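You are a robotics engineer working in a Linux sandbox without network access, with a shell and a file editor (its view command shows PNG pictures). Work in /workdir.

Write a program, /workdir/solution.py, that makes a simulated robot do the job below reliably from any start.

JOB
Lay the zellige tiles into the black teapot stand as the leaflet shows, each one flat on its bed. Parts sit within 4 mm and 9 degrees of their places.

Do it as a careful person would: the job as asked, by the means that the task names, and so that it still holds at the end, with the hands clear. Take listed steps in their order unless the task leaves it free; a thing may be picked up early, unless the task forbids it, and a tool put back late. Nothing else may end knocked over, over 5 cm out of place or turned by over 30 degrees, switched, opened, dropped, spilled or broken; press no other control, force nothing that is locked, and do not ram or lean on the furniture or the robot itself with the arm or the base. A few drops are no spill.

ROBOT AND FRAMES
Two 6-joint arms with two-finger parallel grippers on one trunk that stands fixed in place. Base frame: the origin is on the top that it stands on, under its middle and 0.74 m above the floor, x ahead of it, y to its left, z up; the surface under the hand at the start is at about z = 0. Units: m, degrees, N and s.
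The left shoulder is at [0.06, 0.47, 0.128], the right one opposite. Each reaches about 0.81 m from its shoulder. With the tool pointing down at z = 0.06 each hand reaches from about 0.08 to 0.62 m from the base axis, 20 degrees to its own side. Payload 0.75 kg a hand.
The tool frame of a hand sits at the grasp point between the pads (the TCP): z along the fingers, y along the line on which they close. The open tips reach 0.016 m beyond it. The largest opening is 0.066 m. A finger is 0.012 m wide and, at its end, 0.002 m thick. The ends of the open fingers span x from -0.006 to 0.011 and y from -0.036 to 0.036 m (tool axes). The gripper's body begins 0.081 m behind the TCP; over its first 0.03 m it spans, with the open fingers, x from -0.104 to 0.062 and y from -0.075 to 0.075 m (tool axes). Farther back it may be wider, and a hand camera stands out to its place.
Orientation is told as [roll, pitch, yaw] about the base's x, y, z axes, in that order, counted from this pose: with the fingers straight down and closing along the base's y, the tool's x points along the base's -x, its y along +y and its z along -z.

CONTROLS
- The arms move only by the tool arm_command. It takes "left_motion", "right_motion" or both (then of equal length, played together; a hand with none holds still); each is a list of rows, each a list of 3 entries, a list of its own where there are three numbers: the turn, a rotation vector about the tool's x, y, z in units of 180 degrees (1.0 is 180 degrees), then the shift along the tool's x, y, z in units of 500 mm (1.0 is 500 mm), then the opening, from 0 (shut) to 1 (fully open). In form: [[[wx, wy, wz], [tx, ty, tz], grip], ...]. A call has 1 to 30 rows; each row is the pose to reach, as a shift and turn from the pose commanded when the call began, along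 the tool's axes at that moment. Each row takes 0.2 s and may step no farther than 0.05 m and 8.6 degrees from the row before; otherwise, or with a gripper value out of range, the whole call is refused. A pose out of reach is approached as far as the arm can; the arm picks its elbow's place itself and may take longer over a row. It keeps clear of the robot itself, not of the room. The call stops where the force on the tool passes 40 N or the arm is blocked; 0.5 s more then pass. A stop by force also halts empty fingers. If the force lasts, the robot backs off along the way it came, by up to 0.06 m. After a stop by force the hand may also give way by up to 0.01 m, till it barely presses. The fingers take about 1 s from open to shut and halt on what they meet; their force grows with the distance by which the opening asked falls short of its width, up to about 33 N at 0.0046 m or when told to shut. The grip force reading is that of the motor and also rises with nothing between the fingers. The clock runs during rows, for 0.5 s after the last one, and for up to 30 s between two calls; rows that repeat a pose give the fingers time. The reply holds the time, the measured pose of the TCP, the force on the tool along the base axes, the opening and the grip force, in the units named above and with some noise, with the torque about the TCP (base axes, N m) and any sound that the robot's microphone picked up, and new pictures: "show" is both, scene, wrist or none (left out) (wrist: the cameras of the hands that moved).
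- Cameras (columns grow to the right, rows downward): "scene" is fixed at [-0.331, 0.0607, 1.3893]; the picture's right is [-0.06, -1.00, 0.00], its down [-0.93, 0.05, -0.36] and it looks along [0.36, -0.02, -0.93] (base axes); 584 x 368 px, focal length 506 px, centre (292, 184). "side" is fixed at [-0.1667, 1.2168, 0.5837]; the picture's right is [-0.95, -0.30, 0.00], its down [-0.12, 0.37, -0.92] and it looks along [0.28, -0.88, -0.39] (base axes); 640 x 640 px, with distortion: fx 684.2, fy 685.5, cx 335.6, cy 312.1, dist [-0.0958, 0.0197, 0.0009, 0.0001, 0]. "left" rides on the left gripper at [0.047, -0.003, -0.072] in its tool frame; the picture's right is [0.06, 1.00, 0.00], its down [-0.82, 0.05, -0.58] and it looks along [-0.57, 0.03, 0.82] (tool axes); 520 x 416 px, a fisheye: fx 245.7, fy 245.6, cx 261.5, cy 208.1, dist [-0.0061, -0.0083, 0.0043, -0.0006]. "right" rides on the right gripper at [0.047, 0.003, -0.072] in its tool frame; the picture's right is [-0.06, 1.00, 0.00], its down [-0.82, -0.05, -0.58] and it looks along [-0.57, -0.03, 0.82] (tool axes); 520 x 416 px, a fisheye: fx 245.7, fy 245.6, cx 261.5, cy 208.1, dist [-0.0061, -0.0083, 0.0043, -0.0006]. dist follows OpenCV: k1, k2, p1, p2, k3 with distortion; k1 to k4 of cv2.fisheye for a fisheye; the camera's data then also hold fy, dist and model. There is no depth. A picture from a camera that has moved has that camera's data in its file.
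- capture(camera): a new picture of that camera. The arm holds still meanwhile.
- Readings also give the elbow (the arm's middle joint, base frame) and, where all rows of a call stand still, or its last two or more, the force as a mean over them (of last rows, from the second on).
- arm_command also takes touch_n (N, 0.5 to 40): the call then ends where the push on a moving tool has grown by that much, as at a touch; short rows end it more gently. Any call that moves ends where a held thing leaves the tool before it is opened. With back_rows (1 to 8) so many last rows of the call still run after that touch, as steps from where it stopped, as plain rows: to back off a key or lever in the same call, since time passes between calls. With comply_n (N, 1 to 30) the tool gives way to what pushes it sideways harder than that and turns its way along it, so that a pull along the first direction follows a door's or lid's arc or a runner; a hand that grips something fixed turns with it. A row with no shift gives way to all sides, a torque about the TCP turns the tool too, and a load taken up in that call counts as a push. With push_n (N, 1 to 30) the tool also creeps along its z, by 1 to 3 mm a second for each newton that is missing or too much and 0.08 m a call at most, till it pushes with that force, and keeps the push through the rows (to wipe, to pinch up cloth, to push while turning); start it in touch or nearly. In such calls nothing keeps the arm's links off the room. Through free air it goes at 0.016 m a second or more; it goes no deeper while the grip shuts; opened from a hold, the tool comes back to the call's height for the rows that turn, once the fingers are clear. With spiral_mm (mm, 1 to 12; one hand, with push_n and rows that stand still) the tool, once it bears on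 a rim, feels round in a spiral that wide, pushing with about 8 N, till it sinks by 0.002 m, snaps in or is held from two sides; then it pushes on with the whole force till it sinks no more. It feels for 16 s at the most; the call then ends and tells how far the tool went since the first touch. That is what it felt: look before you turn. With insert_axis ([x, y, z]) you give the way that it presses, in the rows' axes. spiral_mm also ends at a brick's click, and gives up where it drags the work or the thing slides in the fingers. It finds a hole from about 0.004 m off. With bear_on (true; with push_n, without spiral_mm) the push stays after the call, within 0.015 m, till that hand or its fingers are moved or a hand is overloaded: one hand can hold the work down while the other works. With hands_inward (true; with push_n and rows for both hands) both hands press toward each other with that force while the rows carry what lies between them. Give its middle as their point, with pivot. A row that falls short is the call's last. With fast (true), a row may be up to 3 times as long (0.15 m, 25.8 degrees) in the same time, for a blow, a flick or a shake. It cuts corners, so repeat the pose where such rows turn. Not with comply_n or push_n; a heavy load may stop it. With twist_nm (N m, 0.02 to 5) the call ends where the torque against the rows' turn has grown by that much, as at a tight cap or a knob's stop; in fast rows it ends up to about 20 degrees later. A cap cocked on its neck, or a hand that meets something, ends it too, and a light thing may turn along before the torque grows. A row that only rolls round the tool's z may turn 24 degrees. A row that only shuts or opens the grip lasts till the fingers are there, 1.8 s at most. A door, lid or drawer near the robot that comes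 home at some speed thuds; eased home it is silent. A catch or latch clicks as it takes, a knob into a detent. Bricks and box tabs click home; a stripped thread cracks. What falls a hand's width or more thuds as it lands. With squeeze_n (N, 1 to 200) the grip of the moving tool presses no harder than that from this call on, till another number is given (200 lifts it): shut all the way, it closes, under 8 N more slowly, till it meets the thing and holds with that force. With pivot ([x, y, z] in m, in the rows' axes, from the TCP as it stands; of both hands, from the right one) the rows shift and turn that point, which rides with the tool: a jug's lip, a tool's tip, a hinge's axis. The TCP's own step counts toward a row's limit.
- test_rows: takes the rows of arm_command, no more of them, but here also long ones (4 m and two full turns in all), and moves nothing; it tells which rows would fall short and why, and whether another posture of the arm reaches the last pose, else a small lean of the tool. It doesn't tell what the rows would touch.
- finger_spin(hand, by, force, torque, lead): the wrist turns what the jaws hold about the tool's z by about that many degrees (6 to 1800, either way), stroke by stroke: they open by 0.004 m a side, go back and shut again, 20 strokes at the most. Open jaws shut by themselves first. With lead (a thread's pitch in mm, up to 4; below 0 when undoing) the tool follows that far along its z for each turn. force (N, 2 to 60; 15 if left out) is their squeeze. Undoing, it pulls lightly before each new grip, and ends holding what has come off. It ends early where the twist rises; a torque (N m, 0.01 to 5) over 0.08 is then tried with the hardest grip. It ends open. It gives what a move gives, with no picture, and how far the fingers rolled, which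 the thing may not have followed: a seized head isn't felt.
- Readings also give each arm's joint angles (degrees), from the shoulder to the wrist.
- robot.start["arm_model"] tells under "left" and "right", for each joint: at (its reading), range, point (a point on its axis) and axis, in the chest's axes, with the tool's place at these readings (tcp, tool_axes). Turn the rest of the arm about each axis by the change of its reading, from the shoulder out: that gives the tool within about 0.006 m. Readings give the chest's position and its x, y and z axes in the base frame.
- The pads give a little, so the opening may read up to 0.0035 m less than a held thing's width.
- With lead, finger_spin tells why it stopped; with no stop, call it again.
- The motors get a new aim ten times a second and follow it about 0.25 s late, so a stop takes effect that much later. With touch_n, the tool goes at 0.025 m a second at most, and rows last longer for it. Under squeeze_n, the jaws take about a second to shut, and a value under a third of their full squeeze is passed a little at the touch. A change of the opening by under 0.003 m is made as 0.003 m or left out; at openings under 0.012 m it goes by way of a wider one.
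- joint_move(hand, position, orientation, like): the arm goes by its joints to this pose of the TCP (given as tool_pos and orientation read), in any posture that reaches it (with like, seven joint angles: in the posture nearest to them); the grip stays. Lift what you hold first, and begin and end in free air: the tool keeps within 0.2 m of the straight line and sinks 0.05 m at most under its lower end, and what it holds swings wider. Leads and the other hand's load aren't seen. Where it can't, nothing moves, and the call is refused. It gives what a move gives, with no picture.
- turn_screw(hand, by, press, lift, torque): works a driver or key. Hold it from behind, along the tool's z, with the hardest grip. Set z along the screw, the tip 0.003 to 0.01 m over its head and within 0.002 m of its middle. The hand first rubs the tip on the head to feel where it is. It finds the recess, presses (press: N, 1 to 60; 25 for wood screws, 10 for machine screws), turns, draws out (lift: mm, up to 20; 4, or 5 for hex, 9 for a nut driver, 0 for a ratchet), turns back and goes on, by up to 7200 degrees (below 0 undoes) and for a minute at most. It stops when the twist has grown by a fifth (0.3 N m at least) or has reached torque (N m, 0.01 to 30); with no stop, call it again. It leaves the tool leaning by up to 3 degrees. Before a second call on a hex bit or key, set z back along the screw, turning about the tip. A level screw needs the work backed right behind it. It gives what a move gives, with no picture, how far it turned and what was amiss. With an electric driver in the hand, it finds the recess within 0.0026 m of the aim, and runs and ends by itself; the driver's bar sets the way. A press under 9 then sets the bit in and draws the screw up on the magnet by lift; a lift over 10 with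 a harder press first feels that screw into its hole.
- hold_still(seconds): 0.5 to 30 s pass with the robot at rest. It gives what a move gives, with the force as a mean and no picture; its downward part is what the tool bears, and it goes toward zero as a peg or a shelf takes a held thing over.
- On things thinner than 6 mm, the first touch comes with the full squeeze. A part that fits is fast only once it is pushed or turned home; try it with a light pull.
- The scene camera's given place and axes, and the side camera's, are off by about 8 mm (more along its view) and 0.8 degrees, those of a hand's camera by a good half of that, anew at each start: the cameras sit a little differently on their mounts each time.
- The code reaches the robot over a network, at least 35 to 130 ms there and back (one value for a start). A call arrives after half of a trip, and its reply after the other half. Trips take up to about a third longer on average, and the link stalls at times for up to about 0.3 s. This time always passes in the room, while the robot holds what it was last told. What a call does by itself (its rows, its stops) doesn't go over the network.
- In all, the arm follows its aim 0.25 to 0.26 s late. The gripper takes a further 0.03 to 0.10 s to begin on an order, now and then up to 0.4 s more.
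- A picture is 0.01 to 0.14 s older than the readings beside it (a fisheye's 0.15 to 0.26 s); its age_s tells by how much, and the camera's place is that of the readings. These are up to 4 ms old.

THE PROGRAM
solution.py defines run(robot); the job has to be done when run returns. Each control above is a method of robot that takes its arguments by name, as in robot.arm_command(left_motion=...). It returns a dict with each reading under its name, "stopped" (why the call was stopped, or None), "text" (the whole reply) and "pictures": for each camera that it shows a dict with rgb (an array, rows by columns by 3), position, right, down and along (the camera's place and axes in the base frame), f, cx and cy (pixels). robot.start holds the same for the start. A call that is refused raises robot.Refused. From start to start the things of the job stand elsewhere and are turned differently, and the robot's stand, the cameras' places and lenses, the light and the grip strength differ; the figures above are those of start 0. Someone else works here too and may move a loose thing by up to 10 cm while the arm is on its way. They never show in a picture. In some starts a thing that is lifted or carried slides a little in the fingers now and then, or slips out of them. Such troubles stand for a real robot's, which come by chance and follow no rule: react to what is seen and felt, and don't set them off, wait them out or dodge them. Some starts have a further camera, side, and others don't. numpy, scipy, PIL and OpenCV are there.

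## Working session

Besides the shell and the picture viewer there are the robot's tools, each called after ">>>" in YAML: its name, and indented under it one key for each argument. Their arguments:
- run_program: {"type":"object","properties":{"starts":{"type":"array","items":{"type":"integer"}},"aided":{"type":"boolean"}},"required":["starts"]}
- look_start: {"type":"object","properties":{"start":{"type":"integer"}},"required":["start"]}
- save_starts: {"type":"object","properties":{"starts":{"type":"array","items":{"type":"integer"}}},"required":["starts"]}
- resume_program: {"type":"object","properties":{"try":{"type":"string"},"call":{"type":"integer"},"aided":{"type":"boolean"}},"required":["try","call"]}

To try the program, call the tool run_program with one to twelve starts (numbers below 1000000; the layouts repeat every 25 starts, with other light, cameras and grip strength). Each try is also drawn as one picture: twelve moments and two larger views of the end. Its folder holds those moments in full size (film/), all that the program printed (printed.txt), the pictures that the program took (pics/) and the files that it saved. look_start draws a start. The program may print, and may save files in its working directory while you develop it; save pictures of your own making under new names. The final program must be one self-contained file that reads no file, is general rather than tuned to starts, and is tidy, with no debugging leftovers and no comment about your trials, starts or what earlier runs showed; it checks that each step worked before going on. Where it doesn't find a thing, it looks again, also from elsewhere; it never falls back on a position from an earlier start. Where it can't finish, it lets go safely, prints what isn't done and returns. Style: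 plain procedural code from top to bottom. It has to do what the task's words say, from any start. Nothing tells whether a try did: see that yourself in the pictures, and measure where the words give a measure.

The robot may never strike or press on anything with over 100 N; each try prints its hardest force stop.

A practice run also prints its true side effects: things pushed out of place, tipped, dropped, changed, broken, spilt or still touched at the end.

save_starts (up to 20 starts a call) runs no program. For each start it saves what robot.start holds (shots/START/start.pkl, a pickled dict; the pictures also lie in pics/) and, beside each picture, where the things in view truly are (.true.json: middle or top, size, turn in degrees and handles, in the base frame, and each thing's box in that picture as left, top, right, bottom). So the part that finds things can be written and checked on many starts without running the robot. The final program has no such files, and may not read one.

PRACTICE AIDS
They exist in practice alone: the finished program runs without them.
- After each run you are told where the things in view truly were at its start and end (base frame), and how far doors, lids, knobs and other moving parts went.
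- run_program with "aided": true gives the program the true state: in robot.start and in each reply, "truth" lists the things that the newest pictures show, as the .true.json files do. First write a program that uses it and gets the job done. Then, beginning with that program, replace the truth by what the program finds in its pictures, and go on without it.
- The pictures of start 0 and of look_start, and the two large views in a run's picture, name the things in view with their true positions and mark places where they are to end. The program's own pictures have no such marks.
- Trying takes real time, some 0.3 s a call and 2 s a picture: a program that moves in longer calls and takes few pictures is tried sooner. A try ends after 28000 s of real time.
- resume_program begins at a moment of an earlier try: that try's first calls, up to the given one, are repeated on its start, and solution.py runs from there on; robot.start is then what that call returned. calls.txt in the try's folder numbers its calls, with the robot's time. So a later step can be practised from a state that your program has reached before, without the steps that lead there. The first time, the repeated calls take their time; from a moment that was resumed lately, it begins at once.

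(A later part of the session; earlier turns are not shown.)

```bash
cd /workdir/dev; cat p0_head.py p1_shapes.py p2_vision.py
```

```text
"""Lays the zellige tiles into the teapot stand in the leaflet's order: star, blue, green, white."""
import contextlib
import itertools
from types import SimpleNamespace

import cv2
import numpy as np
from scipy.ndimage import map_coordinates
from scipy.optimize import least_squares
from scipy.spatial.transform import Rotation

DEG = np.pi / 180
MM = 0.001
EIGHTH = 45 * DEG


# ---------------------------------------------------------------- poses

def frame(position=(0, 0, 0), turn=(0, 0, 0)):
    T = np.eye(4)
    T[:3, :3] = Rotation.from_rotvec(turn).as_matrix()
    T[:3, 3] = position
    return T


def flat(x, y, z, yaw):
    return frame((x, y, z), (0, 0, yaw))


def inv(T):
    return np.linalg.inv(T)


def apply(T, points):
    return np.asarray(points, float) @ T[:3, :3].T + T[:3, 3]


def turn_of(T):
    return Rotation.from_matrix(T[:3, :3]).as_rotvec()


def twist_of(T):
    return np.r_[T[:3, 3], turn_of(T)]


def yaw_of(T):
    return np.arctan2(T[1, 0], T[0, 0])


def tilt_of(T):
    return np.arccos(np.clip(T[2, 2], -1, 1))


def wrap(angle, period=2 * np.pi):
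    return (angle + period / 2) % period - period / 2


def polar(radius, angle):
    return np.stack([radius * np.cos(angle), radius * np.sin(angle)], -1)


def at_height(points, z):
    points = np.asarray(points, float)
    return np.concatenate([points, np.full(points.shape[:-1] + (1,), z)], -1)


def shifted(T, x=0.0, y=0.0, z=0.0):
    return frame((x, y, z)) @ T


def level(T, z):
    return flat(*T[:2, 3], z, yaw_of(T))


def gap(A, B):
    """Horizontal distance between two poses."""
    return np.hypot(*(A[:2, 3] - B[:2, 3]))


# ---------------------------------------------------------------- the stand, the tiles and the fingers

STAND_RADIUS, RING_Z, RIM_Z, BED_Z = 104 * MM, 24.2 * MM, 26 * MM, 17.7 * MM
THICK, GLAZE = 16 * MM, 6 * MM
TOP_Z = BED_Z + THICK
LEAFLET_WIDTH, LEAFLET_HEIGHT, LEAFLET_LEAN = 0.42, 0.297, 30 * DEG


def star_outline(tip):
    return polar(np.tile([tip, tip * 0.76537], 8), np.arange(16) * EIGHTH / 2)


def petal_outline(length, width):
    a, b = length / 2, width / 2
    return np.array([(a, 0), (a - b, b), (0.41421 * b - a, b), (-a, 0), (0.41421 * b - a, -b), (a - b, -b)])


def diamond_outline(length):
    return np.array([(1, 0), (0, 0.41421), (-1, 0), (0, -0.41421)]) * length / 2


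RECESS = polar(np.tile([88.5, 61.05, 71.65, 61.05], 8) * MM, np.arange(32) * EIGHTH / 4)
OUTLINE = {"star": star_outline(29.85 * MM), "blue": petal_outline(44.45 * MM, 21.9 * MM),
           "green": petal_outline(44.45 * MM, 21.9 * MM), "white": diamond_outline(51.8 * MM)}
SYMMETRY = {"star": EIGHTH, "blue": 2 * np.pi, "green": 2 * np.pi, "white": np.pi}
# Mixes of red, green, blue and glare in which a thing stands out from whatever may lie beside it.
CONTRAST = {"star": (0.3, 0.7, -1.0, 1.5), "blue": (-0.7, -0.3, 1.0, 0.8), "green": (-0.8, 1.0, -0.2, 0.8),
            "white": (0.0, 0.4, 0.6, 0.0), "bed": (0.35, 0.35, 0.3, 0.0), "rim": (-0.8, -0.2, 0.0, 0.0)}

# Corners of the finger on the tool's +y side, with y counted from half the opening.
FINGERTIPS = np.array([3.35, 0, 15.9]) * MM
TIP_FRONT, TIP_REAR = np.array([8.2, 0, 15.9]) * MM, np.array([-1.5, 0, 15.9]) * MM
TIP_OUTER, BACK_OUTER = np.array([8.2, 2.06, 15.9]) * MM, np.array([14.35, 14.93, -14.4]) * MM
ROOT_REAR, KNUCKLE = np.array([-23.35, 6.03, -44.4]) * MM, np.array([24.0, 0.0, -36.0]) * MM

# ---------------------------------------------------------------- cameras and outline fitting

def given_pose(picture):
    u, _, v = np.linalg.svd(np.array([picture["right"], picture["down"], picture["along"]], float).T)
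    T = frame(picture["position"])
    T[:3, :3] = u @ v
    return T


def make_view(picture, pose):
    """A picture with its lens, the best known pose of its camera, and the pixels that show the table."""
    rgb = cv2.GaussianBlur(np.asarray(picture["rgb"], np.float32), (0, 0), 0.6)
    view = SimpleNamespace(rgb=rgb, pose=pose, fisheye=picture.get("model") == "fisheye", dist=picture.get("dist"),
                           focal=np.array([picture["f"], picture.get("fy", picture["f"])]),
                           centre=np.array([picture["cx"], picture["cy"]]), clear=np.zeros(rgb.shape[:2], np.uint8))
    view.channels = [*np.moveaxis(rgb, -1, 0), np.maximum(rgb.min(-1) - 175, 0)]
    view.clear[2:-2, 2:-2] = 1
    if view.fisheye:
        rows, cols = np.indices(view.clear.shape)
        view.clear[np.hypot(cols - view.centre[0], rows - view.centre[1]) > 1.05 * view.focal[0]] = 0
    return view


def project(view, points):
    c = (np.asarray(points, float) - view.pose[:3, 3]) @ view.pose[:3, :3]
    r = np.hypot(c[..., 0], c[..., 1]) + 1e-12
    if view.fisheye:
        angle = np.arctan2(r, c[..., 2])
        scale = angle * np.polyval(np.r_[view.dist[::-1], 1], angle ** 2) / r
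    else:
        scale = 1 / np.maximum(c[..., 2], 1e-6)
    return view.centre + view.focal * c[..., :2] * scale[..., None]


def is_clear(view, pixels):
    at = np.clip(np.round(pixels), 0, np.array(view.clear.shape[::-1]) - 1).astype(int)
    return view.clear[at[..., 1], at[..., 0]] > 0


def cover(view, corners, margin):
    """Marks the pixels that a polygon in space takes up as not clear."""
    border = np.concatenate([np.linspace(a, b, 12) for a, b in zip(corners, np.roll(corners, -1, 0))])
    pixels = np.round(project(view, border)).astype(np.int32)
    cv2.fillPoly(view.clear, [pixels], 0)
    cv2.polylines(view.clear, [pixels], True, 0, 2 * margin + 1)


def cover_fingers(view, tool, opening):
    far = np.array([0, 0.2, 0])
    for corners in ([TIP_FRONT, TIP_OUTER, 1.6 * BACK_OUTER - 0.6 * TIP_OUTER, ROOT_REAR, TIP_REAR],
                    [KNUCKLE, KNUCKLE + far, ROOT_REAR + far, ROOT_REAR],
                    [ROOT_REAR, ROOT_REAR + far, (-0.1, 0.2, -0.1), (-0.03, 0.003, -0.1)]):
        for side in (1, -1):
            cover(view, apply(tool, (np.array(corners) + (0, opening / 2, 0)) * (1, side, 1)), 2)


def covered_by_tile(view, kind, pose):
    """A copy of the view without the pixels of a tile."""
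    view = SimpleNamespace(**{**vars(view), "clear": view.clear.copy()})
    top, bottom = (apply(pose, at_height(OUTLINE[kind], z)) for z in (0, -THICK))
    cover(view, top, 3)
    for i in range(len(top)):
        cover(view, np.array([top[i - 1], top[i], bottom[i], bottom[i - 1]]), 3)
    return view


def along_outline(outline, step, margin):
    """Points on the sides of a counter-clockwise outline, with the outward normals."""
    points, normals = [], []
    for a, b in zip(outline, np.roll(outline, -1, 0)):
        length = np.linalg.norm(b - a)
        way = (b - a) / length
        s = np.linspace(margin, length - margin, max(2, round((length - 2 * margin) / step) + 1))
        points.append(a + s[:, None] * way)
        normals.append(np.tile([way[1], -way[0], 0.0], (len(s), 1)))
    return np.concatenate(points), np.concatenate(normals)


def edge_set(points, normals, mix, weight=1.0):
    """One row for each edge point: place, direction of the edge, way out of the thing, weight, colour mix."""
    return np.c_[points, np.cross((0, 0, 1), normals), normals, np.tile([weight, *mix], (len(points), 1))]


def moved_edges(T, edges):
    return np.c_[apply(T, edges[:, :3]), edges[:, 3:6] @ T[:3, :3].T, edges[:, 6:9] @ T[:3, :3].T, edges[:, 9:]]


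def find_edges(view, edges, reach):
    """Seeks each edge across its line in the picture; gives the pixel, the normal there and a weight."""
    pixels = project(view, edges[:, :3])
    way = project(view, edges[:, :3] + 1e-4 * edges[:, 3:6]) - pixels
    way /= np.linalg.norm(way, axis=1, keepdims=True)
    normal = np.c_[way[:, 1], -way[:, 0]]
    normal *= np.sign(np.sum((project(view, edges[:, :3] + 1e-4 * edges[:, 6:9]) - pixels) * normal, 1))[:, None]
    steps = np.arange(-np.ceil(2 * reach) - 3, np.ceil(2 * reach) + 4) / 2
    spots = pixels[:, None, None] + normal[:, None, None] * steps[:, None] + way[:, None, None] * np.array([-1, 0, 1])[:, None, None]
    profile = sum(share[:, None] * map_coordinates(channel, (spots[..., 1], spots[..., 0]), order=1).mean(1)
                  for share, channel in zip(edges[:, 10:].T, view.channels))
    fall, steps = profile[:, :-4] - profile[:, 4:], steps[2:-2]
    best = 1 + np.argmax(fall[:, 1:-1] * (1 - 0.4 * (steps[1:-1] / reach) ** 2), 1)
    rows = np.arange(len(best))
    for _ in range(2):
        best = np.clip(best + np.argmax([fall[rows, best + k] for k in (-1, 0, 1)], 0) - 1, 1, len(steps) - 2)
    a, b, c = (fall[rows, best + k] for k in (-1, 0, 1))
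    offset = steps[best] + 0.25 * np.clip((a - c) / np.minimum(a - 2 * b + c, -1e-9), -1, 1)
    found = pixels + normal * offset[:, None]
    usable = is_clear(view, pixels)
    strength = np.clip((b - 4) / 10, 0, 1) * (b >= a) * (b >= c) * is_clear(view, found)
    return found, normal, strength * usable, usable


def edge_misses(view, pose, points, found, normal):
    """By how many pixels the points miss their edges, and how that changes with the pose."""
    pixels = project(view, apply(pose, points))
    slope = np.stack([np.sum((project(view, apply(pose, points + 1e-5 * e)) - pixels) * normal, 1) / 1e-5 for e in np.eye(3)], 1)
    return np.c_[np.sum((found - pixels) * normal, 1), slope, np.cross(points, slope)]


def fit_pose(views, edges_at, pose, spread, reaches, prior=None):
    """Moves a rigid thing until its edges lie on those in the pictures.

    edges_at(pose, eye) gives the edges to be seen from a point, both in the thing's frame; spread is how far the pose may
    be off the prior along and about its own axes. Also tells which share of the edge points in view match, and how many.
    """
    prior, pull = pose if prior is None else prior, 1 / np.square(spread)
    for reach in reaches:
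        matches, weights, strengths, in_view = [], [], [], 0
        for view in views:
            edges = edges_at(pose, apply(inv(pose), view.pose[:3, 3]))
            if len(edges) >= 6:
                found, normal, strength, usable = find_edges(view, moved_edges(pose, edges), reach)
                matches.append((view, edges[:, :3], found, normal))
                weights, strengths, in_view = np.r_[weights, edges[:, 9] * strength], np.r_[strengths, strength], in_view + usable.sum()
        if not in_view:
            return SimpleNamespace(pose=pose, share=0, count=0)
        for scale in np.geomspace(max(reach / 2, 0.5), max(reach / 6, 0.3), 4):
            table = np.concatenate([edge_misses(view, pose, *match) for view, *match in matches])
            miss, J = table[:, 0], table[:, 1:]
            weight = weights / (1 + (miss / scale) ** 2) ** 2 / (2 * scale) ** 2
            step = np.linalg.solve(J.T @ (J * weight[:, None]) + np.diag(pull), J.T @ (weight * miss) + pull * twist_of(inv(pose) @ prior))
            pose = pose @ frame(step[:3], step[3:])
    count = np.sum((strengths > 0.2) / (1 + (miss / 0.75) ** 4))
    return SimpleNamespace(pose=pose, share=count / in_view, count=count)


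def best_fit(fits):
    return max(fits, key=lambda fit: fit.count)


def band_width(points, normals, eye, height):
    """How many pixels wide an upright face looks in a hand's camera; below zero where it is turned away."""
    return 246 * height * np.sum((eye - points) * normals, 1) / np.sum((eye - points) ** 2, 1)


def tile_edges(kind, eye):
    """The border of a tile's glaze as seen from the eye. A tile's frame sits in the middle of its top."""
    points, normals = along_outline(OUTLINE[kind], 1.2 * MM, 1.5 * MM)
    top, seam = at_height(points, 0), at_height(points, -GLAZE)
    band = band_width(top, normals, eye, GLAZE)
    return np.concatenate([edge_set(top[band < 0.3], normals[band < 0.3], CONTRAST[kind]),
                           edge_set(seam[band > 2], normals[band > 2], CONTRAST[kind], 0.5)])


def height_map(laid):
    """Heights over the stand, in its frame, at 0.5 mm a cell."""
    heights = np.zeros((480, 480), np.float32)
    shapes = [(polar(STAND_RADIUS, np.arange(90) * 4 * DEG), RIM_Z), (RECESS, BED_Z)]
    shapes += [(apply(pose, at_height(OUTLINE[kind], 0))[:, :2], pose[2, 3]) for kind, pose in laid]
    for outline, z in shapes:
        cv2.fillPoly(heights, [np.round((outline * 2000 + 240) * 8).astype(np.int32)], float(z), shift=3)
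    return heights


def height_at(heights, points):
    cell = np.clip(np.round(points[..., :2] * 2000 + 240), 0, 479).astype(int)
    return heights[cell[..., 1], cell[..., 0]]


def in_sight(heights, points, eye):
    rise = np.arange(1.5, 19, 0.75)[:, None] * MM
    path = points + (eye - points) * (rise / (eye[2] - points[:, 2]))[..., None]
    return np.all(height_at(heights, path) < path[..., 2], 0)


def ring_edges(eye):
    ring = at_height(polar(1.0, np.arange(240) * 1.5 * DEG), 0)
    ring = ring[ring @ eye < STAND_RADIUS]
    return edge_set(ring * STAND_RADIUS + (0, 0, RING_Z), ring, CONTRAST["rim"])


def stand_edges(laid, heights, eye):
    """The edges of the stand and of the tiles in it as seen from the eye, in the stand's frame."""
    outer = ring_edges(eye)
    points, normals = along_outline(RECESS, 1.5 * MM, 2 * MM)
    top, foot = at_height(points, RIM_Z), at_height(points, BED_Z)
    wall = band_width(top, -normals, eye, RIM_Z - BED_Z)
    beside = np.where(wall[:, None] > 0, foot, top) - 2 * MM * normals
    behind = beside + (beside - eye) * ((beside[:, 2] - BED_Z) / (eye[2] - beside[:, 2]))[:, None]
    bare = (height_at(heights, behind - 3 * MM * normals) < BED_Z + MM) & in_sight(heights, behind, eye)
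    lit = (wall > 2.5) & in_sight(heights, top - 0.5 * MM * normals - (0, 0, 2 * MM), eye)
    sets = [outer[in_sight(heights, outer[:, :3] + (0, 0, RIM_Z - RING_Z), eye)],
            edge_set(top[bare & (wall < 0)], normals[bare & (wall < 0)], CONTRAST["bed"]),
            edge_set(foot[bare & (wall > 0)], normals[bare & (wall > 0)], CONTRAST["bed"], 0.3),
            edge_set(top[lit], -normals[lit], CONTRAST["bed"])]
    for kind, pose in laid:
        edges = moved_edges(pose, tile_edges(kind, apply(inv(pose), eye)))
        edges[:, 9] *= 0.3
        sets.append(edges[in_sight(heights, edges[:, :3] + 0.7 * MM * edges[:, 6:9], eye)])
    return np.concatenate(sets)


def finger_edges(opening):
    sets = []
    for a, b, span, count, out in ((TIP_OUTER, BACK_OUTER, (0.03, 0.75), 24, (1, 0.3, 0.5)),
                                   (TIP_FRONT, TIP_REAR, (0.15, 0.85), 8, (0, -1, 0)),
                                   (TIP_REAR, ROOT_REAR, (0.03, 0.9), 30, (0, -1, 0))):
        points = a + np.linspace(*span, count)[:, None] * (b - a) + (0, opening / 2, 0)
        for side in (1, -1):
            rest = np.r_[(b - a) / np.linalg.norm(b - a) * (1, side, 1), np.multiply(out, (1, side, 1)), 1, CONTRAST["rim"]]
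            sets.append(np.c_[points * (1, side, 1), np.tile(rest, (count, 1))])
    return np.concatenate(sets)


def find_mount(picture, nominal, opening):
    """Where the hand's camera truly sits, from the outline of the open fingers, and how well that matched."""
    view = make_view(picture, np.eye(4))
    edges = finger_edges(opening)
    shifts = np.array(list(itertools.product(np.arange(-15, 16), np.arange(-10, 11), np.arange(-14, 15, 2)))) * MM
    view.pose = nominal
    red = cv2.GaussianBlur(np.log(view.rgb[..., 0] + 8), (0, 0), 1.2)
    inner, outer = (project(view, (edges[::2, :3] + d * edges[::2, 6:9])[None] + shifts[:, None]) for d in (-0.7 * MM, 0.7 * MM))
    inner, outer = (map_coordinates(red, (p[..., 1], p[..., 0]), order=1) for p in (inner, outer))
    start = frame(shifts[np.argmax(np.clip(outer - inner, -0.8, 0.8).mean(1))])
    tool = fit_pose([view], lambda *_: edges, start, [5 * MM] * 3 + [0.35 * DEG] * 3, (4, 3, 2, 1.5), np.eye(4))
    return inv(tool.pose) @ nominal, tool.share


def top_view(view, centre, half, cell, z):
    """The picture as a map of a level plane: colours, which cells are seen, and the cells' places."""
    x, y = (c + np.arange(-h, h + cell / 2, cell) for c, h in zip(centre, half))
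    places = np.stack(np.meshgrid(x, y), -1)
    pixels = project(view, at_height(places, z)).astype(np.float32)
    return cv2.remap(view.rgb, pixels[..., 0], pixels[..., 1], cv2.INTER_LINEAR), is_clear(view, pixels), places


def seek_stand(view, centre, half):
    """The stand's rough place within a window, as a grey ring with wood round it, and how well that matched."""
    cell = 2 * MM
    rgb, seen, places = top_view(view, centre, np.add(half, 0.13), cell, RIM_Z)
    warmth = (rgb[..., 0] - rgb[..., 2]) / (rgb[..., 0] + rgb[..., 2] + 10)
    is_wood = np.clip((warmth / np.percentile(warmth[seen], 75) - 0.68) * 5, -1, 1) * seen
    radius = np.linalg.norm(np.stack(np.meshgrid(*[np.arange(-62, 63) * cell] * 2), -1), axis=-1)
    ring = 1.0 * ((radius > STAND_RADIUS) & (radius < 0.124)) - ((radius < STAND_RADIUS) & (radius > 0.08))
    score = cv2.filter2D(is_wood.astype(np.float32), -1, ring / np.abs(ring).sum(), borderType=cv2.BORDER_CONSTANT)
    at = np.unravel_index(np.argmax(score), score.shape)
    return frame((*places[at], 0)), score[at]


def fit_stand(view, laid, pose, spread, reaches):
    heights = height_map(laid)
    return fit_pose([view], lambda _, eye: stand_edges(laid, heights, eye), pose, spread, reaches)


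def lock_on_stand(view, rough, laid):
    """The stand's pose from a rough place, at whichever turn matches best."""
    spread = [15 * MM] * 3 + [4 * DEG] * 3
    ring = fit_pose([view], lambda _, eye: ring_edges(eye), rough, spread, (20, 14, 9, 6)).pose
    fit = best_fit(fit_stand(view, laid, ring @ flat(0, 0, 0, yaw), spread, (9, 6, 4, 2.5, 1.5)) for yaw in np.arange(-4, 5) * 5 * DEG)
    turns = np.arange(8 if len(laid) > 1 else 1) * EIGHTH
    return best_fit(fit_stand(view, laid, fit.pose @ flat(0, 0, 0, turn), spread, (9, 6, 4, 2.5, 1.5)) for turn in turns)


def leaflet_points(across, up):
    """Points on the leaflet, which leans back, counted from the middle of its lower edge."""
    across, up = np.broadcast_arrays(across, up)
    return np.stack([up * np.sin(LEAFLET_LEAN), across, up * np.cos(LEAFLET_LEAN)], -1)


def seek_leaflet(view):
    """The leaflet's pose, as the one with white paper inside its border and wood outside."""
    warmth = (view.rgb[..., 0] - view.rgb[..., 2]) / (view.rgb[..., 0] + view.rgb[..., 2] + 10)
    table, seen, _ = top_view(view, (0.3, 0), (0.25, 0.45), 5 * MM, 0)
    wood = np.median(table[seen], 0)
    is_paper = np.clip(3 - 5 * warmth * (wood[0] + wood[2] + 10) / (wood[0] - wood[2]), 0, 1) * (view.rgb[..., 2] > 1.1 * wood[2])
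    half, across, up = LEAFLET_WIDTH / 2, np.linspace(-0.48, 0.48, 30) * LEAFLET_WIDTH, np.linspace(0.03, 0.9, 15) * LEAFLET_HEIGHT
    inner, outer = (np.concatenate([leaflet_points(across, d), leaflet_points(half - d, up), leaflet_points(d - half, up)])
                    for d in (6 * MM, -10 * MM))
    best = (-np.inf, None)
    shifts = at_height(list(itertools.product(np.arange(0.42, 0.66, 0.005), np.arange(-0.3, 0.3, 0.005))), 0)
    for yaw in np.arange(-24, 25, 2) * DEG:
        pixels = (project(view, apply(flat(0, 0, 0, yaw), points) + shifts[:, None]) for points in (inner, outer))
        inside, outside = (map_coordinates(is_paper, (p[..., 1], p[..., 0]), order=0, cval=np.nan) for p in pixels)
        score = np.nansum(inside - outside, 1)
        if score.max() > best[0]:
            best = (score.max(), flat(*shifts[np.argmax(score)], yaw))
    return best[1]
```

```bash
cd /workdir/dev; cat p3_arms.py p4_moves.py p5_setup.py
```

```text
# ---------------------------------------------------------------- the arms

SHOULDERS = {"left": np.array([0.06, 0.47, 0.128]), "right": np.array([0.06, -0.47, 0.128])}
UPPER_ARM, FOREARM, HAND, ELBOW_SET = 0.306, 0.300, 0.1997, 11.2 * DEG
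LOWEST, HIGHEST = np.array([[-165, -60, 23, -60, 10, -168], [165, 77, 160, 60, 121, 168]]) * DEG
LEAST_LAG, MOST_LAG = np.array([[-0.4, -0.1, -0.1, -0.1, -0.25, -0.5], [0.4, 2.4, 1.5, 0.1, 0.25, 0.5]]) * DEG
FULL_OPENING = 0.066
DOWN = np.diag([-1.0, 1.0, -1.0, 1.0])
FLANGE = np.array([[0.0, 0, 1], [0, 1, 0], [-1, 0, 0]])


class Setback(Exception):
    """A step did not work out as planned."""


def spin(axis, angle):
    R, i, j = np.eye(3), (axis + 1) % 3, (axis + 2) % 3
    R[i, i] = R[j, j] = np.cos(angle)
    R[j, i], R[i, j] = np.sin(angle), -np.sin(angle)
    return R


def forward(arm, q):
    """The tool's pose for the angles of waist, shoulder, elbow, forearm, wrist and tool."""
    upper = spin(2, q[0]) @ spin(1, q[1])
    fore = upper @ spin(1, q[2] - np.pi / 2)
    hand = fore @ spin(0, q[3]) @ spin(1, q[4]) @ spin(0, q[5])
    T = np.eye(4)
    T[:3, :3] = hand @ FLANGE
    T[:3, 3] = arm.shoulder + UPPER_ARM * upper[:, 2] + FOREARM * fore[:, 0] + HAND * hand[:, 0]
    return T


def inverse(arm, T):
    wrist = T[:3, 3] - HAND * T[:3, 2] - arm.shoulder
    waist = np.arctan2(wrist[1], wrist[0])
    elbow = np.arccos(np.clip((wrist @ wrist - UPPER_ARM ** 2 - FOREARM ** 2) / (2 * UPPER_ARM * FOREARM), -1, 1))
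    shoulder = np.arctan2(np.hypot(*wrist[:2]), wrist[2]) - np.arctan2(FOREARM * np.sin(elbow), UPPER_ARM + FOREARM * np.cos(elbow))
    M = (spin(2, waist) @ spin(1, shoulder + elbow - np.pi / 2)).T @ T[:3, :3] @ FLANGE.T
    return np.array([waist, shoulder, elbow, np.arctan2(M[1, 0], -M[2, 0]), np.arccos(np.clip(M[0, 0], -1, 1)),
                     np.arctan2(M[0, 1], M[0, 2])])


def tool_pose(arm):
    """Where the tool truly is: the motors' angles are off by offsets that have to be found."""
    return forward(arm, arm.q + arm.offsets)


def joints_for(arm, T):
    return inverse(arm, T) - arm.offsets


def in_range(arm, T):
    """Whether the joints reach a pose with the wrist well ahead of the waist's axis."""
    q = joints_for(arm, T)
    return np.all((q > LOWEST) & (q < HIGHEST)) and UPPER_ARM * np.sin(q[1]) + FOREARM * np.sin(q[1] + q[2]) > 55 * MM


def tips_of(T):
    return apply(T, FINGERTIPS)


def pointing_down(x, y, z, yaw, pitch=0.0, lean=0.0):
    """The tool's pose with the fingertips at a point; a pitch tips the hand about the line on which they close."""
    return flat(x, y, z, yaw) @ frame(turn=(lean, 0, 0)) @ frame(turn=(0, pitch, 0)) @ DOWN @ frame(-FINGERTIPS)


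def take_readings(arm, reply):
    turn = Rotation.from_euler("xyz", reply[arm.name + "_orientation"], degrees=True).as_rotvec()
    arm.q = inverse(arm, frame(reply[arm.name + "_tool_pos"], turn) @ DOWN)
    arm.opening, arm.reply = reply[arm.name + "_grip_width"], reply


def make_arm(robot, name):
    """An arm's state. A joint trails its aim by one lag while it rises and by another while it falls."""
    arm = SimpleNamespace(robot=robot, name=name, shoulder=SHOULDERS[name], side=np.sign(SHOULDERS[name][1]), offsets=np.zeros(6),
                          grip=1.0, load=None, task=None, lag_rising=np.array([-0.25, 0.5, 0.3, -0.05, -0.15, -0.3]) * DEG,
                          lag_falling=np.array([0.25, 1.5, 0.9, 0.05, 0.15, 0.3]) * DEG)
    take_readings(arm, robot.start)
    arm.mount = inv(tool_pose(arm)) @ given_pose(robot.start["pictures"][name])
    return arm


def jump(arm, q):
    """Goes to these angles by the joints; from then on the commanded pose is known."""
    T = forward(arm, q)
    like = np.insert(q + (0, -ELBOW_SET, ELBOW_SET, 0, 0, 0), 2, 0) * (-arm.side, 1, 1, 1, -arm.side, 1, -arm.side)
    orientation = Rotation.from_matrix((T @ DOWN)[:3, :3]).as_euler("xyz", degrees=True)
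    take_readings(arm, arm.robot.joint_move(hand=arm.name, position=T[:3, 3].tolist(), orientation=orientation.tolist(),
                                            like=(like / DEG).tolist()))
    arm.aim = q


def as_rows(arm, aims):
    rows, last = [], np.zeros(3)
    for q in aims:
        step = inv(forward(arm, arm.aim)) @ forward(arm, q)
        turn = turn_of(step) / np.pi
        last = min(turn, turn - 2 * turn / max(np.linalg.norm(turn), 0.5), key=lambda option: np.linalg.norm(option - last))
        rows.append([last.tolist(), (step[:3, 3] / 0.5).tolist(), float(arm.grip)])
    return {arm.name + "_motion": rows}


def falls_short(reply):
    return any("fall short" in key or "out of reach" in key for key in reply)


def play(arm, aims, **options):
    """Plays joint aims as rows, and learns the lags from where the joints come to rest."""
    before = arm.q
    for first in range(0, len(aims), 30):
        part = aims[first:first + 30]
        take_readings(arm, arm.robot.arm_command(**as_rows(arm, part), **options))
        arm.aim = part[-1]
        if arm.reply["stopped"] or falls_short(arm.reply) or np.abs(arm.q - arm.aim).max() > 6 * DEG:
            arm.aim = arm.q - (arm.lag_rising + arm.lag_falling) / 2
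            raise Setback(f"the {arm.name} arm did not get there: {arm.reply['stopped'] or 'out of reach'}")
    lag = np.clip(arm.q - arm.aim, LEAST_LAG, MOST_LAG)
    arm.lag_rising += 0.25 * (arm.q - before > 0.15 * DEG) * (lag - arm.lag_rising)
    arm.lag_falling += 0.25 * (before - arm.q > 0.15 * DEG) * (lag - arm.lag_falling)


def set_opening(arm, width):
    arm.grip = np.clip(width / FULL_OPENING, 0, 1)
    play(arm, [arm.aim] * 3)


def look(arm):
    play(arm, [arm.aim], show="wrist")
    view = make_view(arm.reply["pictures"][arm.name], tool_pose(arm) @ arm.mount)
    cover_fingers(view, tool_pose(arm), arm.opening)
    return view


def aim_for(arm, q):
    """The aim that brings the joints to these angles in spite of their friction, but never pushes hard."""
    allowance = np.array([0.4, 0.2, 0.3, 0.8, 0.8, 1.2]) * DEG
    way, lag = q - arm.q, np.clip(arm.q - arm.aim, LEAST_LAG - allowance, MOST_LAG + allowance)
    return q - np.select([way > 1e-4, way < -1e-4], [np.minimum(lag, arm.lag_rising), np.maximum(lag, arm.lag_falling)], lag)


def is_allowed(arm, aims):
    """Asks the robot whether it would follow these aims."""
    picks = np.unique(np.linspace(0, len(aims) - 1, 30).round().astype(int))
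    return not falls_short(arm.robot.test_rows(**as_rows(arm, [aims[i] for i in picks])))


def can_reach(arm, poses):
    return is_allowed(arm, [aim_for(arm, joints_for(arm, T)) for T in poses])


def rows_between(arm, a, b, step):
    A, B = forward(arm, a), forward(arm, b)
    swing = max(np.linalg.norm(B[:3, 3] - A[:3, 3]), 0.55 * np.abs(b - a)[:3].max()) / step
    turn = np.linalg.norm([abs(b - a)[[0, 3, 5]].sum(), (b - a)[[1, 2, 4]].sum()]) / (8 * DEG)
    return list(np.linspace(a, b, 1 + max(1, int(np.ceil(max(swing, turn)))))[1:])


def pose_error(T, goal):
    """How far the fingertips have to shift and the tool has to turn, in the base's axes."""
    return np.r_[tips_of(goal) - tips_of(T), turn_of(goal @ inv(T))]


def fine_joints(arm, goal):
    """Angles for a short way. Joints stick and then jump, so each stays put unless moving it pays."""
    here = tool_pose(arm)
    scale = np.array([0.3 * MM, 0.3 * MM, 0.8 * MM, 0.7 * DEG, 0.7 * DEG, 0.4 * DEG])
    J = np.stack([pose_error(here, forward(arm, arm.q + arm.offsets + 1e-5 * e)) / 1e-5 / scale for e in np.eye(6)], 1)
    error = pose_error(here, goal) / scale
    options = []
    for used in itertools.product((0, 1), repeat=6):
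        step = np.linalg.lstsq(J * used, error, rcond=None)[0] * used
        options.append((np.sum((error - J @ step) ** 2) + np.dot(used, (2.2, 1.5, 1.5, 2.0, 1.0, 1.2)), step))
    return arm.q + min(options, key=lambda option: option[0])[1]


def nudge(arm, goal):
    far = np.linalg.norm(pose_error(tool_pose(arm), goal)[:3]) > 15 * MM
    aims = rows_between(arm, arm.aim, aim_for(arm, joints_for(arm, goal) if far else fine_joints(arm, goal)), 10 * MM if far else 5 * MM)
    play(arm, aims + aims[-1:])


def is_near(T, goal, across, up):
    error = pose_error(T, goal)
    return np.hypot(*error[:2]) < across and abs(error[2]) < up and np.hypot(*error[3:5]) < 1.6 * DEG and abs(error[5]) < across / 0.04


def settle(arm, goal, across, up, nudges=12):
    """Nudges the tool until it is that near to the goal, with limits that widen a little each time; gives the error left."""
    for slack in 1 + 0.06 * np.arange(nudges):
        if is_near(tool_pose(arm), goal, slack * across, slack * up):
            break
        nudge(arm, goal)
    error = pose_error(tool_pose(arm), goal)
    if np.hypot(*error[:2]) > across + 4 * MM or abs(error[2]) > up + 10 * MM or np.linalg.norm(error[3:]) > 8 * DEG:
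        raise Setback(f"the {arm.name} hand does not get to its place")
    return error


# ---------------------------------------------------------------- keeping clear of the room

# Balls (x, y, z, radius) in the tool's frame: generous ones round the gripper, and those that the robot keeps off its own body.
GRIPPER = np.array([(-95, 0, -115, 40), (0, 55, -95, 35), (0, -55, -95, 35), (47, 0, -85, 27), (0, 0, -150, 45), (0, 0, -200, 45),
                    (0, 30, -50, 28), (0, -30, -50, 28), (0, 0, -10, 28)]) * MM
FINGER_BALLS = np.array([(-4, -1, -5, 11), (10, 11, -15, 6), (-19, 20, -46, 6)]) * MM
BODY_BALLS = np.array([(16, 65, -99, 14), (54, 0, -103, 19), (-82, 13, -92, 6), (0, 0, -200, 45)]) * MM
# Rounded blocks (x, y, front, half width, top, corner radius, lean to the rear): the arms' feet and columns, the mast's foot and pole.
FIXTURES = np.array([(60, y, *block) for y in (470, -470) for block in ((110, 104, 106, 90, 0), (50, 50, 170, 40, 0))]
                    + [(0, 0, 52, 48, 63, 43, 0), (0, 0, 46, 12, 900, 12, 330)]) * MM
CRUISE_Z = 58 * MM


def room_from_robot(T, opening):
    balls = np.concatenate([FINGER_BALLS + (0, opening / 2, 0, 0), BODY_BALLS])
    balls = np.concatenate([balls, balls * (1, -1, 1, 1)])
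    x, y, z = apply(T, balls[:, :3]).T[..., None]
    middle_x, middle_y, front, half, top, corner, lean = FIXTURES.T
    beside = np.hypot(np.maximum(x + lean * z - middle_x - front + corner, 0), np.maximum(np.abs(y - middle_y) - half + corner, 0)) - corner
    distance = np.hypot(np.maximum(beside, 0), np.maximum(z - top, 0)) + np.minimum(np.maximum(beside, z - top), 0)
    return np.min(distance.min(1) - balls[:, 3])


def room_from_things(world, T):
    """The gripper's room from the leaflet, and its body's from what lies on the table."""
    centres, radii = apply(T, GRIPPER[:, :3]), GRIPPER[:, 3]
    x, y, z = apply(inv(world.leaflet), centres).T
    beyond = np.c_[z * np.sin(LEAFLET_LEAN) - x * np.cos(LEAFLET_LEAN), np.abs(y) - LEAFLET_WIDTH / 2, z - LEAFLET_HEIGHT * np.cos(LEAFLET_LEAN)]
    return min(np.min(np.linalg.norm(np.maximum(beyond, 0), axis=1) - radii), 2 * np.min(centres[:4, 2] - radii[:4] - 20 * MM))


def clearance(world, T, opening=FULL_OPENING):
    """The room that the gripper has; below zero it is too near to something."""
    return min(room_from_things(world, T), room_from_robot(T, opening) + 6 * MM)


def travel(world, arm, goal):
    """Swings the hand to a pose above the things on the table, drawn in on the way where it would come close to something."""
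    def drawn_in(q):
        T = forward(arm, q + arm.offsets)
        middle = joints_for(arm, pointing_down(*(arm.shoulder[:2] + (0.3, 0)), max(tips_of(T)[2], CRUISE_Z), 0))
        return np.r_[q[0], middle[1:5], q[5]]

    def risk(aims):
        poses = [forward(arm, q + arm.offsets) for q in [first, *aims]]
        rooms = np.array([(room_from_things(world, T), tips_of(T)[2] - CRUISE_Z + 14 * MM) for T in poses])
        if np.any(rooms.min(0) < np.minimum(rooms[[0, -1]].min(0), 10 * MM) - 4 * MM):
            return np.inf
        return sum(0.01 + max(0, 1 - clearance(world, T, arm.grip * FULL_OPENING) / (25 * MM)) ** 3 for T in poses)

    first, last = arm.aim, aim_for(arm, joints_for(arm, goal))
    if len(rows_between(arm, first, last, 36 * MM)) > 30:
        travel(world, arm, forward(arm, drawn_in((first + last) / 2) + arm.offsets))
        first = arm.aim
    vias = ([], [drawn_in(first)], [drawn_in(last)], [drawn_in((first + last) / 2)], [drawn_in(first), drawn_in(last)])
    routes = [[q for a, b in zip([first, *via], [*via, last]) for q in rows_between(arm, a, b, 36 * MM)] for via in vias]
    for cost, aims in sorted(((risk(aims), aims) for aims in routes), key=lambda option: option[0]):
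        if cost < np.inf and is_allowed(arm, aims):
            return play(arm, aims)
    raise Setback(f"the {arm.name} arm has no clear way")


def rise(arm, height=CRUISE_Z):
    """Lifts the hand straight up until the fingertips are at least that high."""
    here = tool_pose(arm)
    if tips_of(here)[2] < height - 4 * MM:
        nudge(arm, shifted(here, z=height - tips_of(here)[2]))


def resting_pose(arm):
    return pointing_down(0.3, 0.46 * arm.side, 0.24, 0)


def call_up(world, arm):
    """Sends the other arm to rest, so that this one has the table to itself."""
    for other in world.arms:
        if other is not arm and gap(tool_pose(other), resting_pose(other)) > 30 * MM:
            rise(other)
            travel(world, other, resting_pose(other))


def safely(world, arm, T):
    """The pose, drawn toward the shoulder as far as it takes for the arm to get there safely."""
    bearing = np.arctan2(*(T[:2, 3] - arm.shoulder[:2])[::-1])
    for pull in [*np.arange(0, 0.4, 0.02), *np.arange(0, -0.2, -0.02)]:
        pose = shifted(T, *polar(-pull, bearing))
        if in_range(arm, shifted(pose, z=10 * MM)) and clearance(world, pose) > 30 * MM:
            return pose
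    return resting_pose(arm)


def facing(world, arm, target, height, turn, pitch=0.0):
    """A pose from which the hand's camera faces a point on the table."""
    yaw = np.arctan2(*(target - arm.shoulder[:2])[::-1]) + turn
    place = target - polar((height + 0.06) * np.tan(40 * DEG - pitch) - 0.044, yaw)
    return safely(world, arm, pointing_down(*place, height, yaw, pitch))

# ---------------------------------------------------------------- finding the stand, and the arms' errors from it

RIM_MARKS = np.concatenate([at_height(polar(r, np.arange(8) * EIGHTH), RIM_Z) for r in (0.06, 0.1)])
# Height of the fingertips, turn and pitch of the hand for the looks at the stand.
STAND_LOOKS = [(0.2, 0, 0), (0.1, 60, 0), (0.16, -60, 10), (0.24, 0, -15), (0.08, -10, 0), (0.12, -100, -10)]


def find_mounts(world):
    for arm in world.arms:
        fits = []
        for shift in ((0, 0, 0), (0.03, -0.05 * arm.side, -0.05), (0.04, 0.05 * arm.side, -0.1)):
            jump(arm, joints_for(arm, shifted(resting_pose(arm), *shift)))
            set_opening(arm, FULL_OPENING)
            look(arm)
            fits.append(find_mount(arm.reply["pictures"][arm.name], arm.mount, arm.opening))
            if fits[-1][1] > 0.85:
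                break
        arm.mount = max(fits, key=lambda fit: fit[1])[0]


def fit_offsets(world, sightings):
    """The joints' offsets and the stand's place that explain all sightings; gives each one's miss in pixels."""
    def misses(x):
        stand = start @ flat(x[12], x[13], 0, x[14])
        result = []
        for arm, q, view, seen_at in sightings:
            camera = forward(arm, q + (x[:6] if arm is world.arms[0] else x[6:12])) @ arm.mount
            pixels = project(view, apply(seen_at, RIM_MARKS))
            result.append((project(view, apply(view.pose @ inv(camera) @ stand, RIM_MARKS)) - pixels)[is_clear(view, pixels)].ravel())
        return result

    start, spread = world.stand, np.r_[[3 * DEG] * 12, 0.05, 0.05, 1]
    x = least_squares(lambda x: np.concatenate(misses(x) + [x / spread]), np.r_[world.arms[0].offsets, world.arms[1].offsets, 0, 0, 0],
                      loss="soft_l1", x_scale=0.01).x
    world.arms[0].offsets, world.arms[1].offsets, world.stand = x[:6], x[6:12], start @ flat(x[12], x[13], 0, x[14])
    return [np.sqrt(np.mean(miss ** 2)) for miss in misses(x)]


def calibrate(world):
    """Looks at the empty stand from several sides with each hand; tells whether all looks agree."""
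    sightings, misses = [], [np.inf]
    for arm in world.arms:
        call_up(world, arm)
        for height, turn, pitch in STAND_LOOKS:
            travel(world, arm, facing(world, arm, world.stand[:2, 3], height, turn * DEG * arm.side, pitch * DEG))
            view = look(arm)
            rough, _ = seek_stand(view, world.stand[:2, 3], (0.12, 0.12))
            fit = lock_on_stand(view, rough, [])
            if fit.share < 0.6 or fit.count < 150:
                continue
            if not sightings:
                world.stand = level(fit.pose, 0)
            eighths = round((yaw_of(world.stand) - yaw_of(fit.pose)) / EIGHTH)
            sightings.append((arm, arm.q, view, fit.pose @ flat(0, 0, 0, eighths * EIGHTH)))
            misses = fit_offsets(world, sightings)
    while max(misses) > 2 and len(sightings) > 9:
        del sightings[np.argmax(misses)]
        misses = fit_offsets(world, sightings)
    return max(misses) < 2.5 and all(sum(sighting[0] is arm for sighting in sightings) >= 3 for arm in world.arms)


def set_up(robot):
    """Finds the cameras' mounts, the leaflet, the stand and the joints' offsets."""
    world = SimpleNamespace(robot=robot, arms=[make_arm(robot, name) for name in SHOULDERS], laid={}, loose=[], failed=[])
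    find_mounts(world)
    for _ in range(4):
        for arm in world.arms:
            jump(arm, joints_for(arm, resting_pose(arm)))
        picture = robot.capture(camera="scene")["pictures"]["scene"]
        view = make_view(picture, given_pose(picture))
        world.stand, _ = seek_stand(view, (0.3, 0), (0.18, 0.28))
        world.leaflet, seen_from_above = seek_leaflet(view), world.stand
        if calibrate(world):
            error = world.stand[:2, 3] - seen_from_above[:2, 3]
            world.leaflet = shifted(world.leaflet, *error * (np.linalg.norm(error) < 45 * MM))
            world.stand = flat(*world.stand[:2, 3], 0, wrap(yaw_of(world.stand), EIGHTH))
            return world
    raise Setback("the teapot stand could not be located")
```

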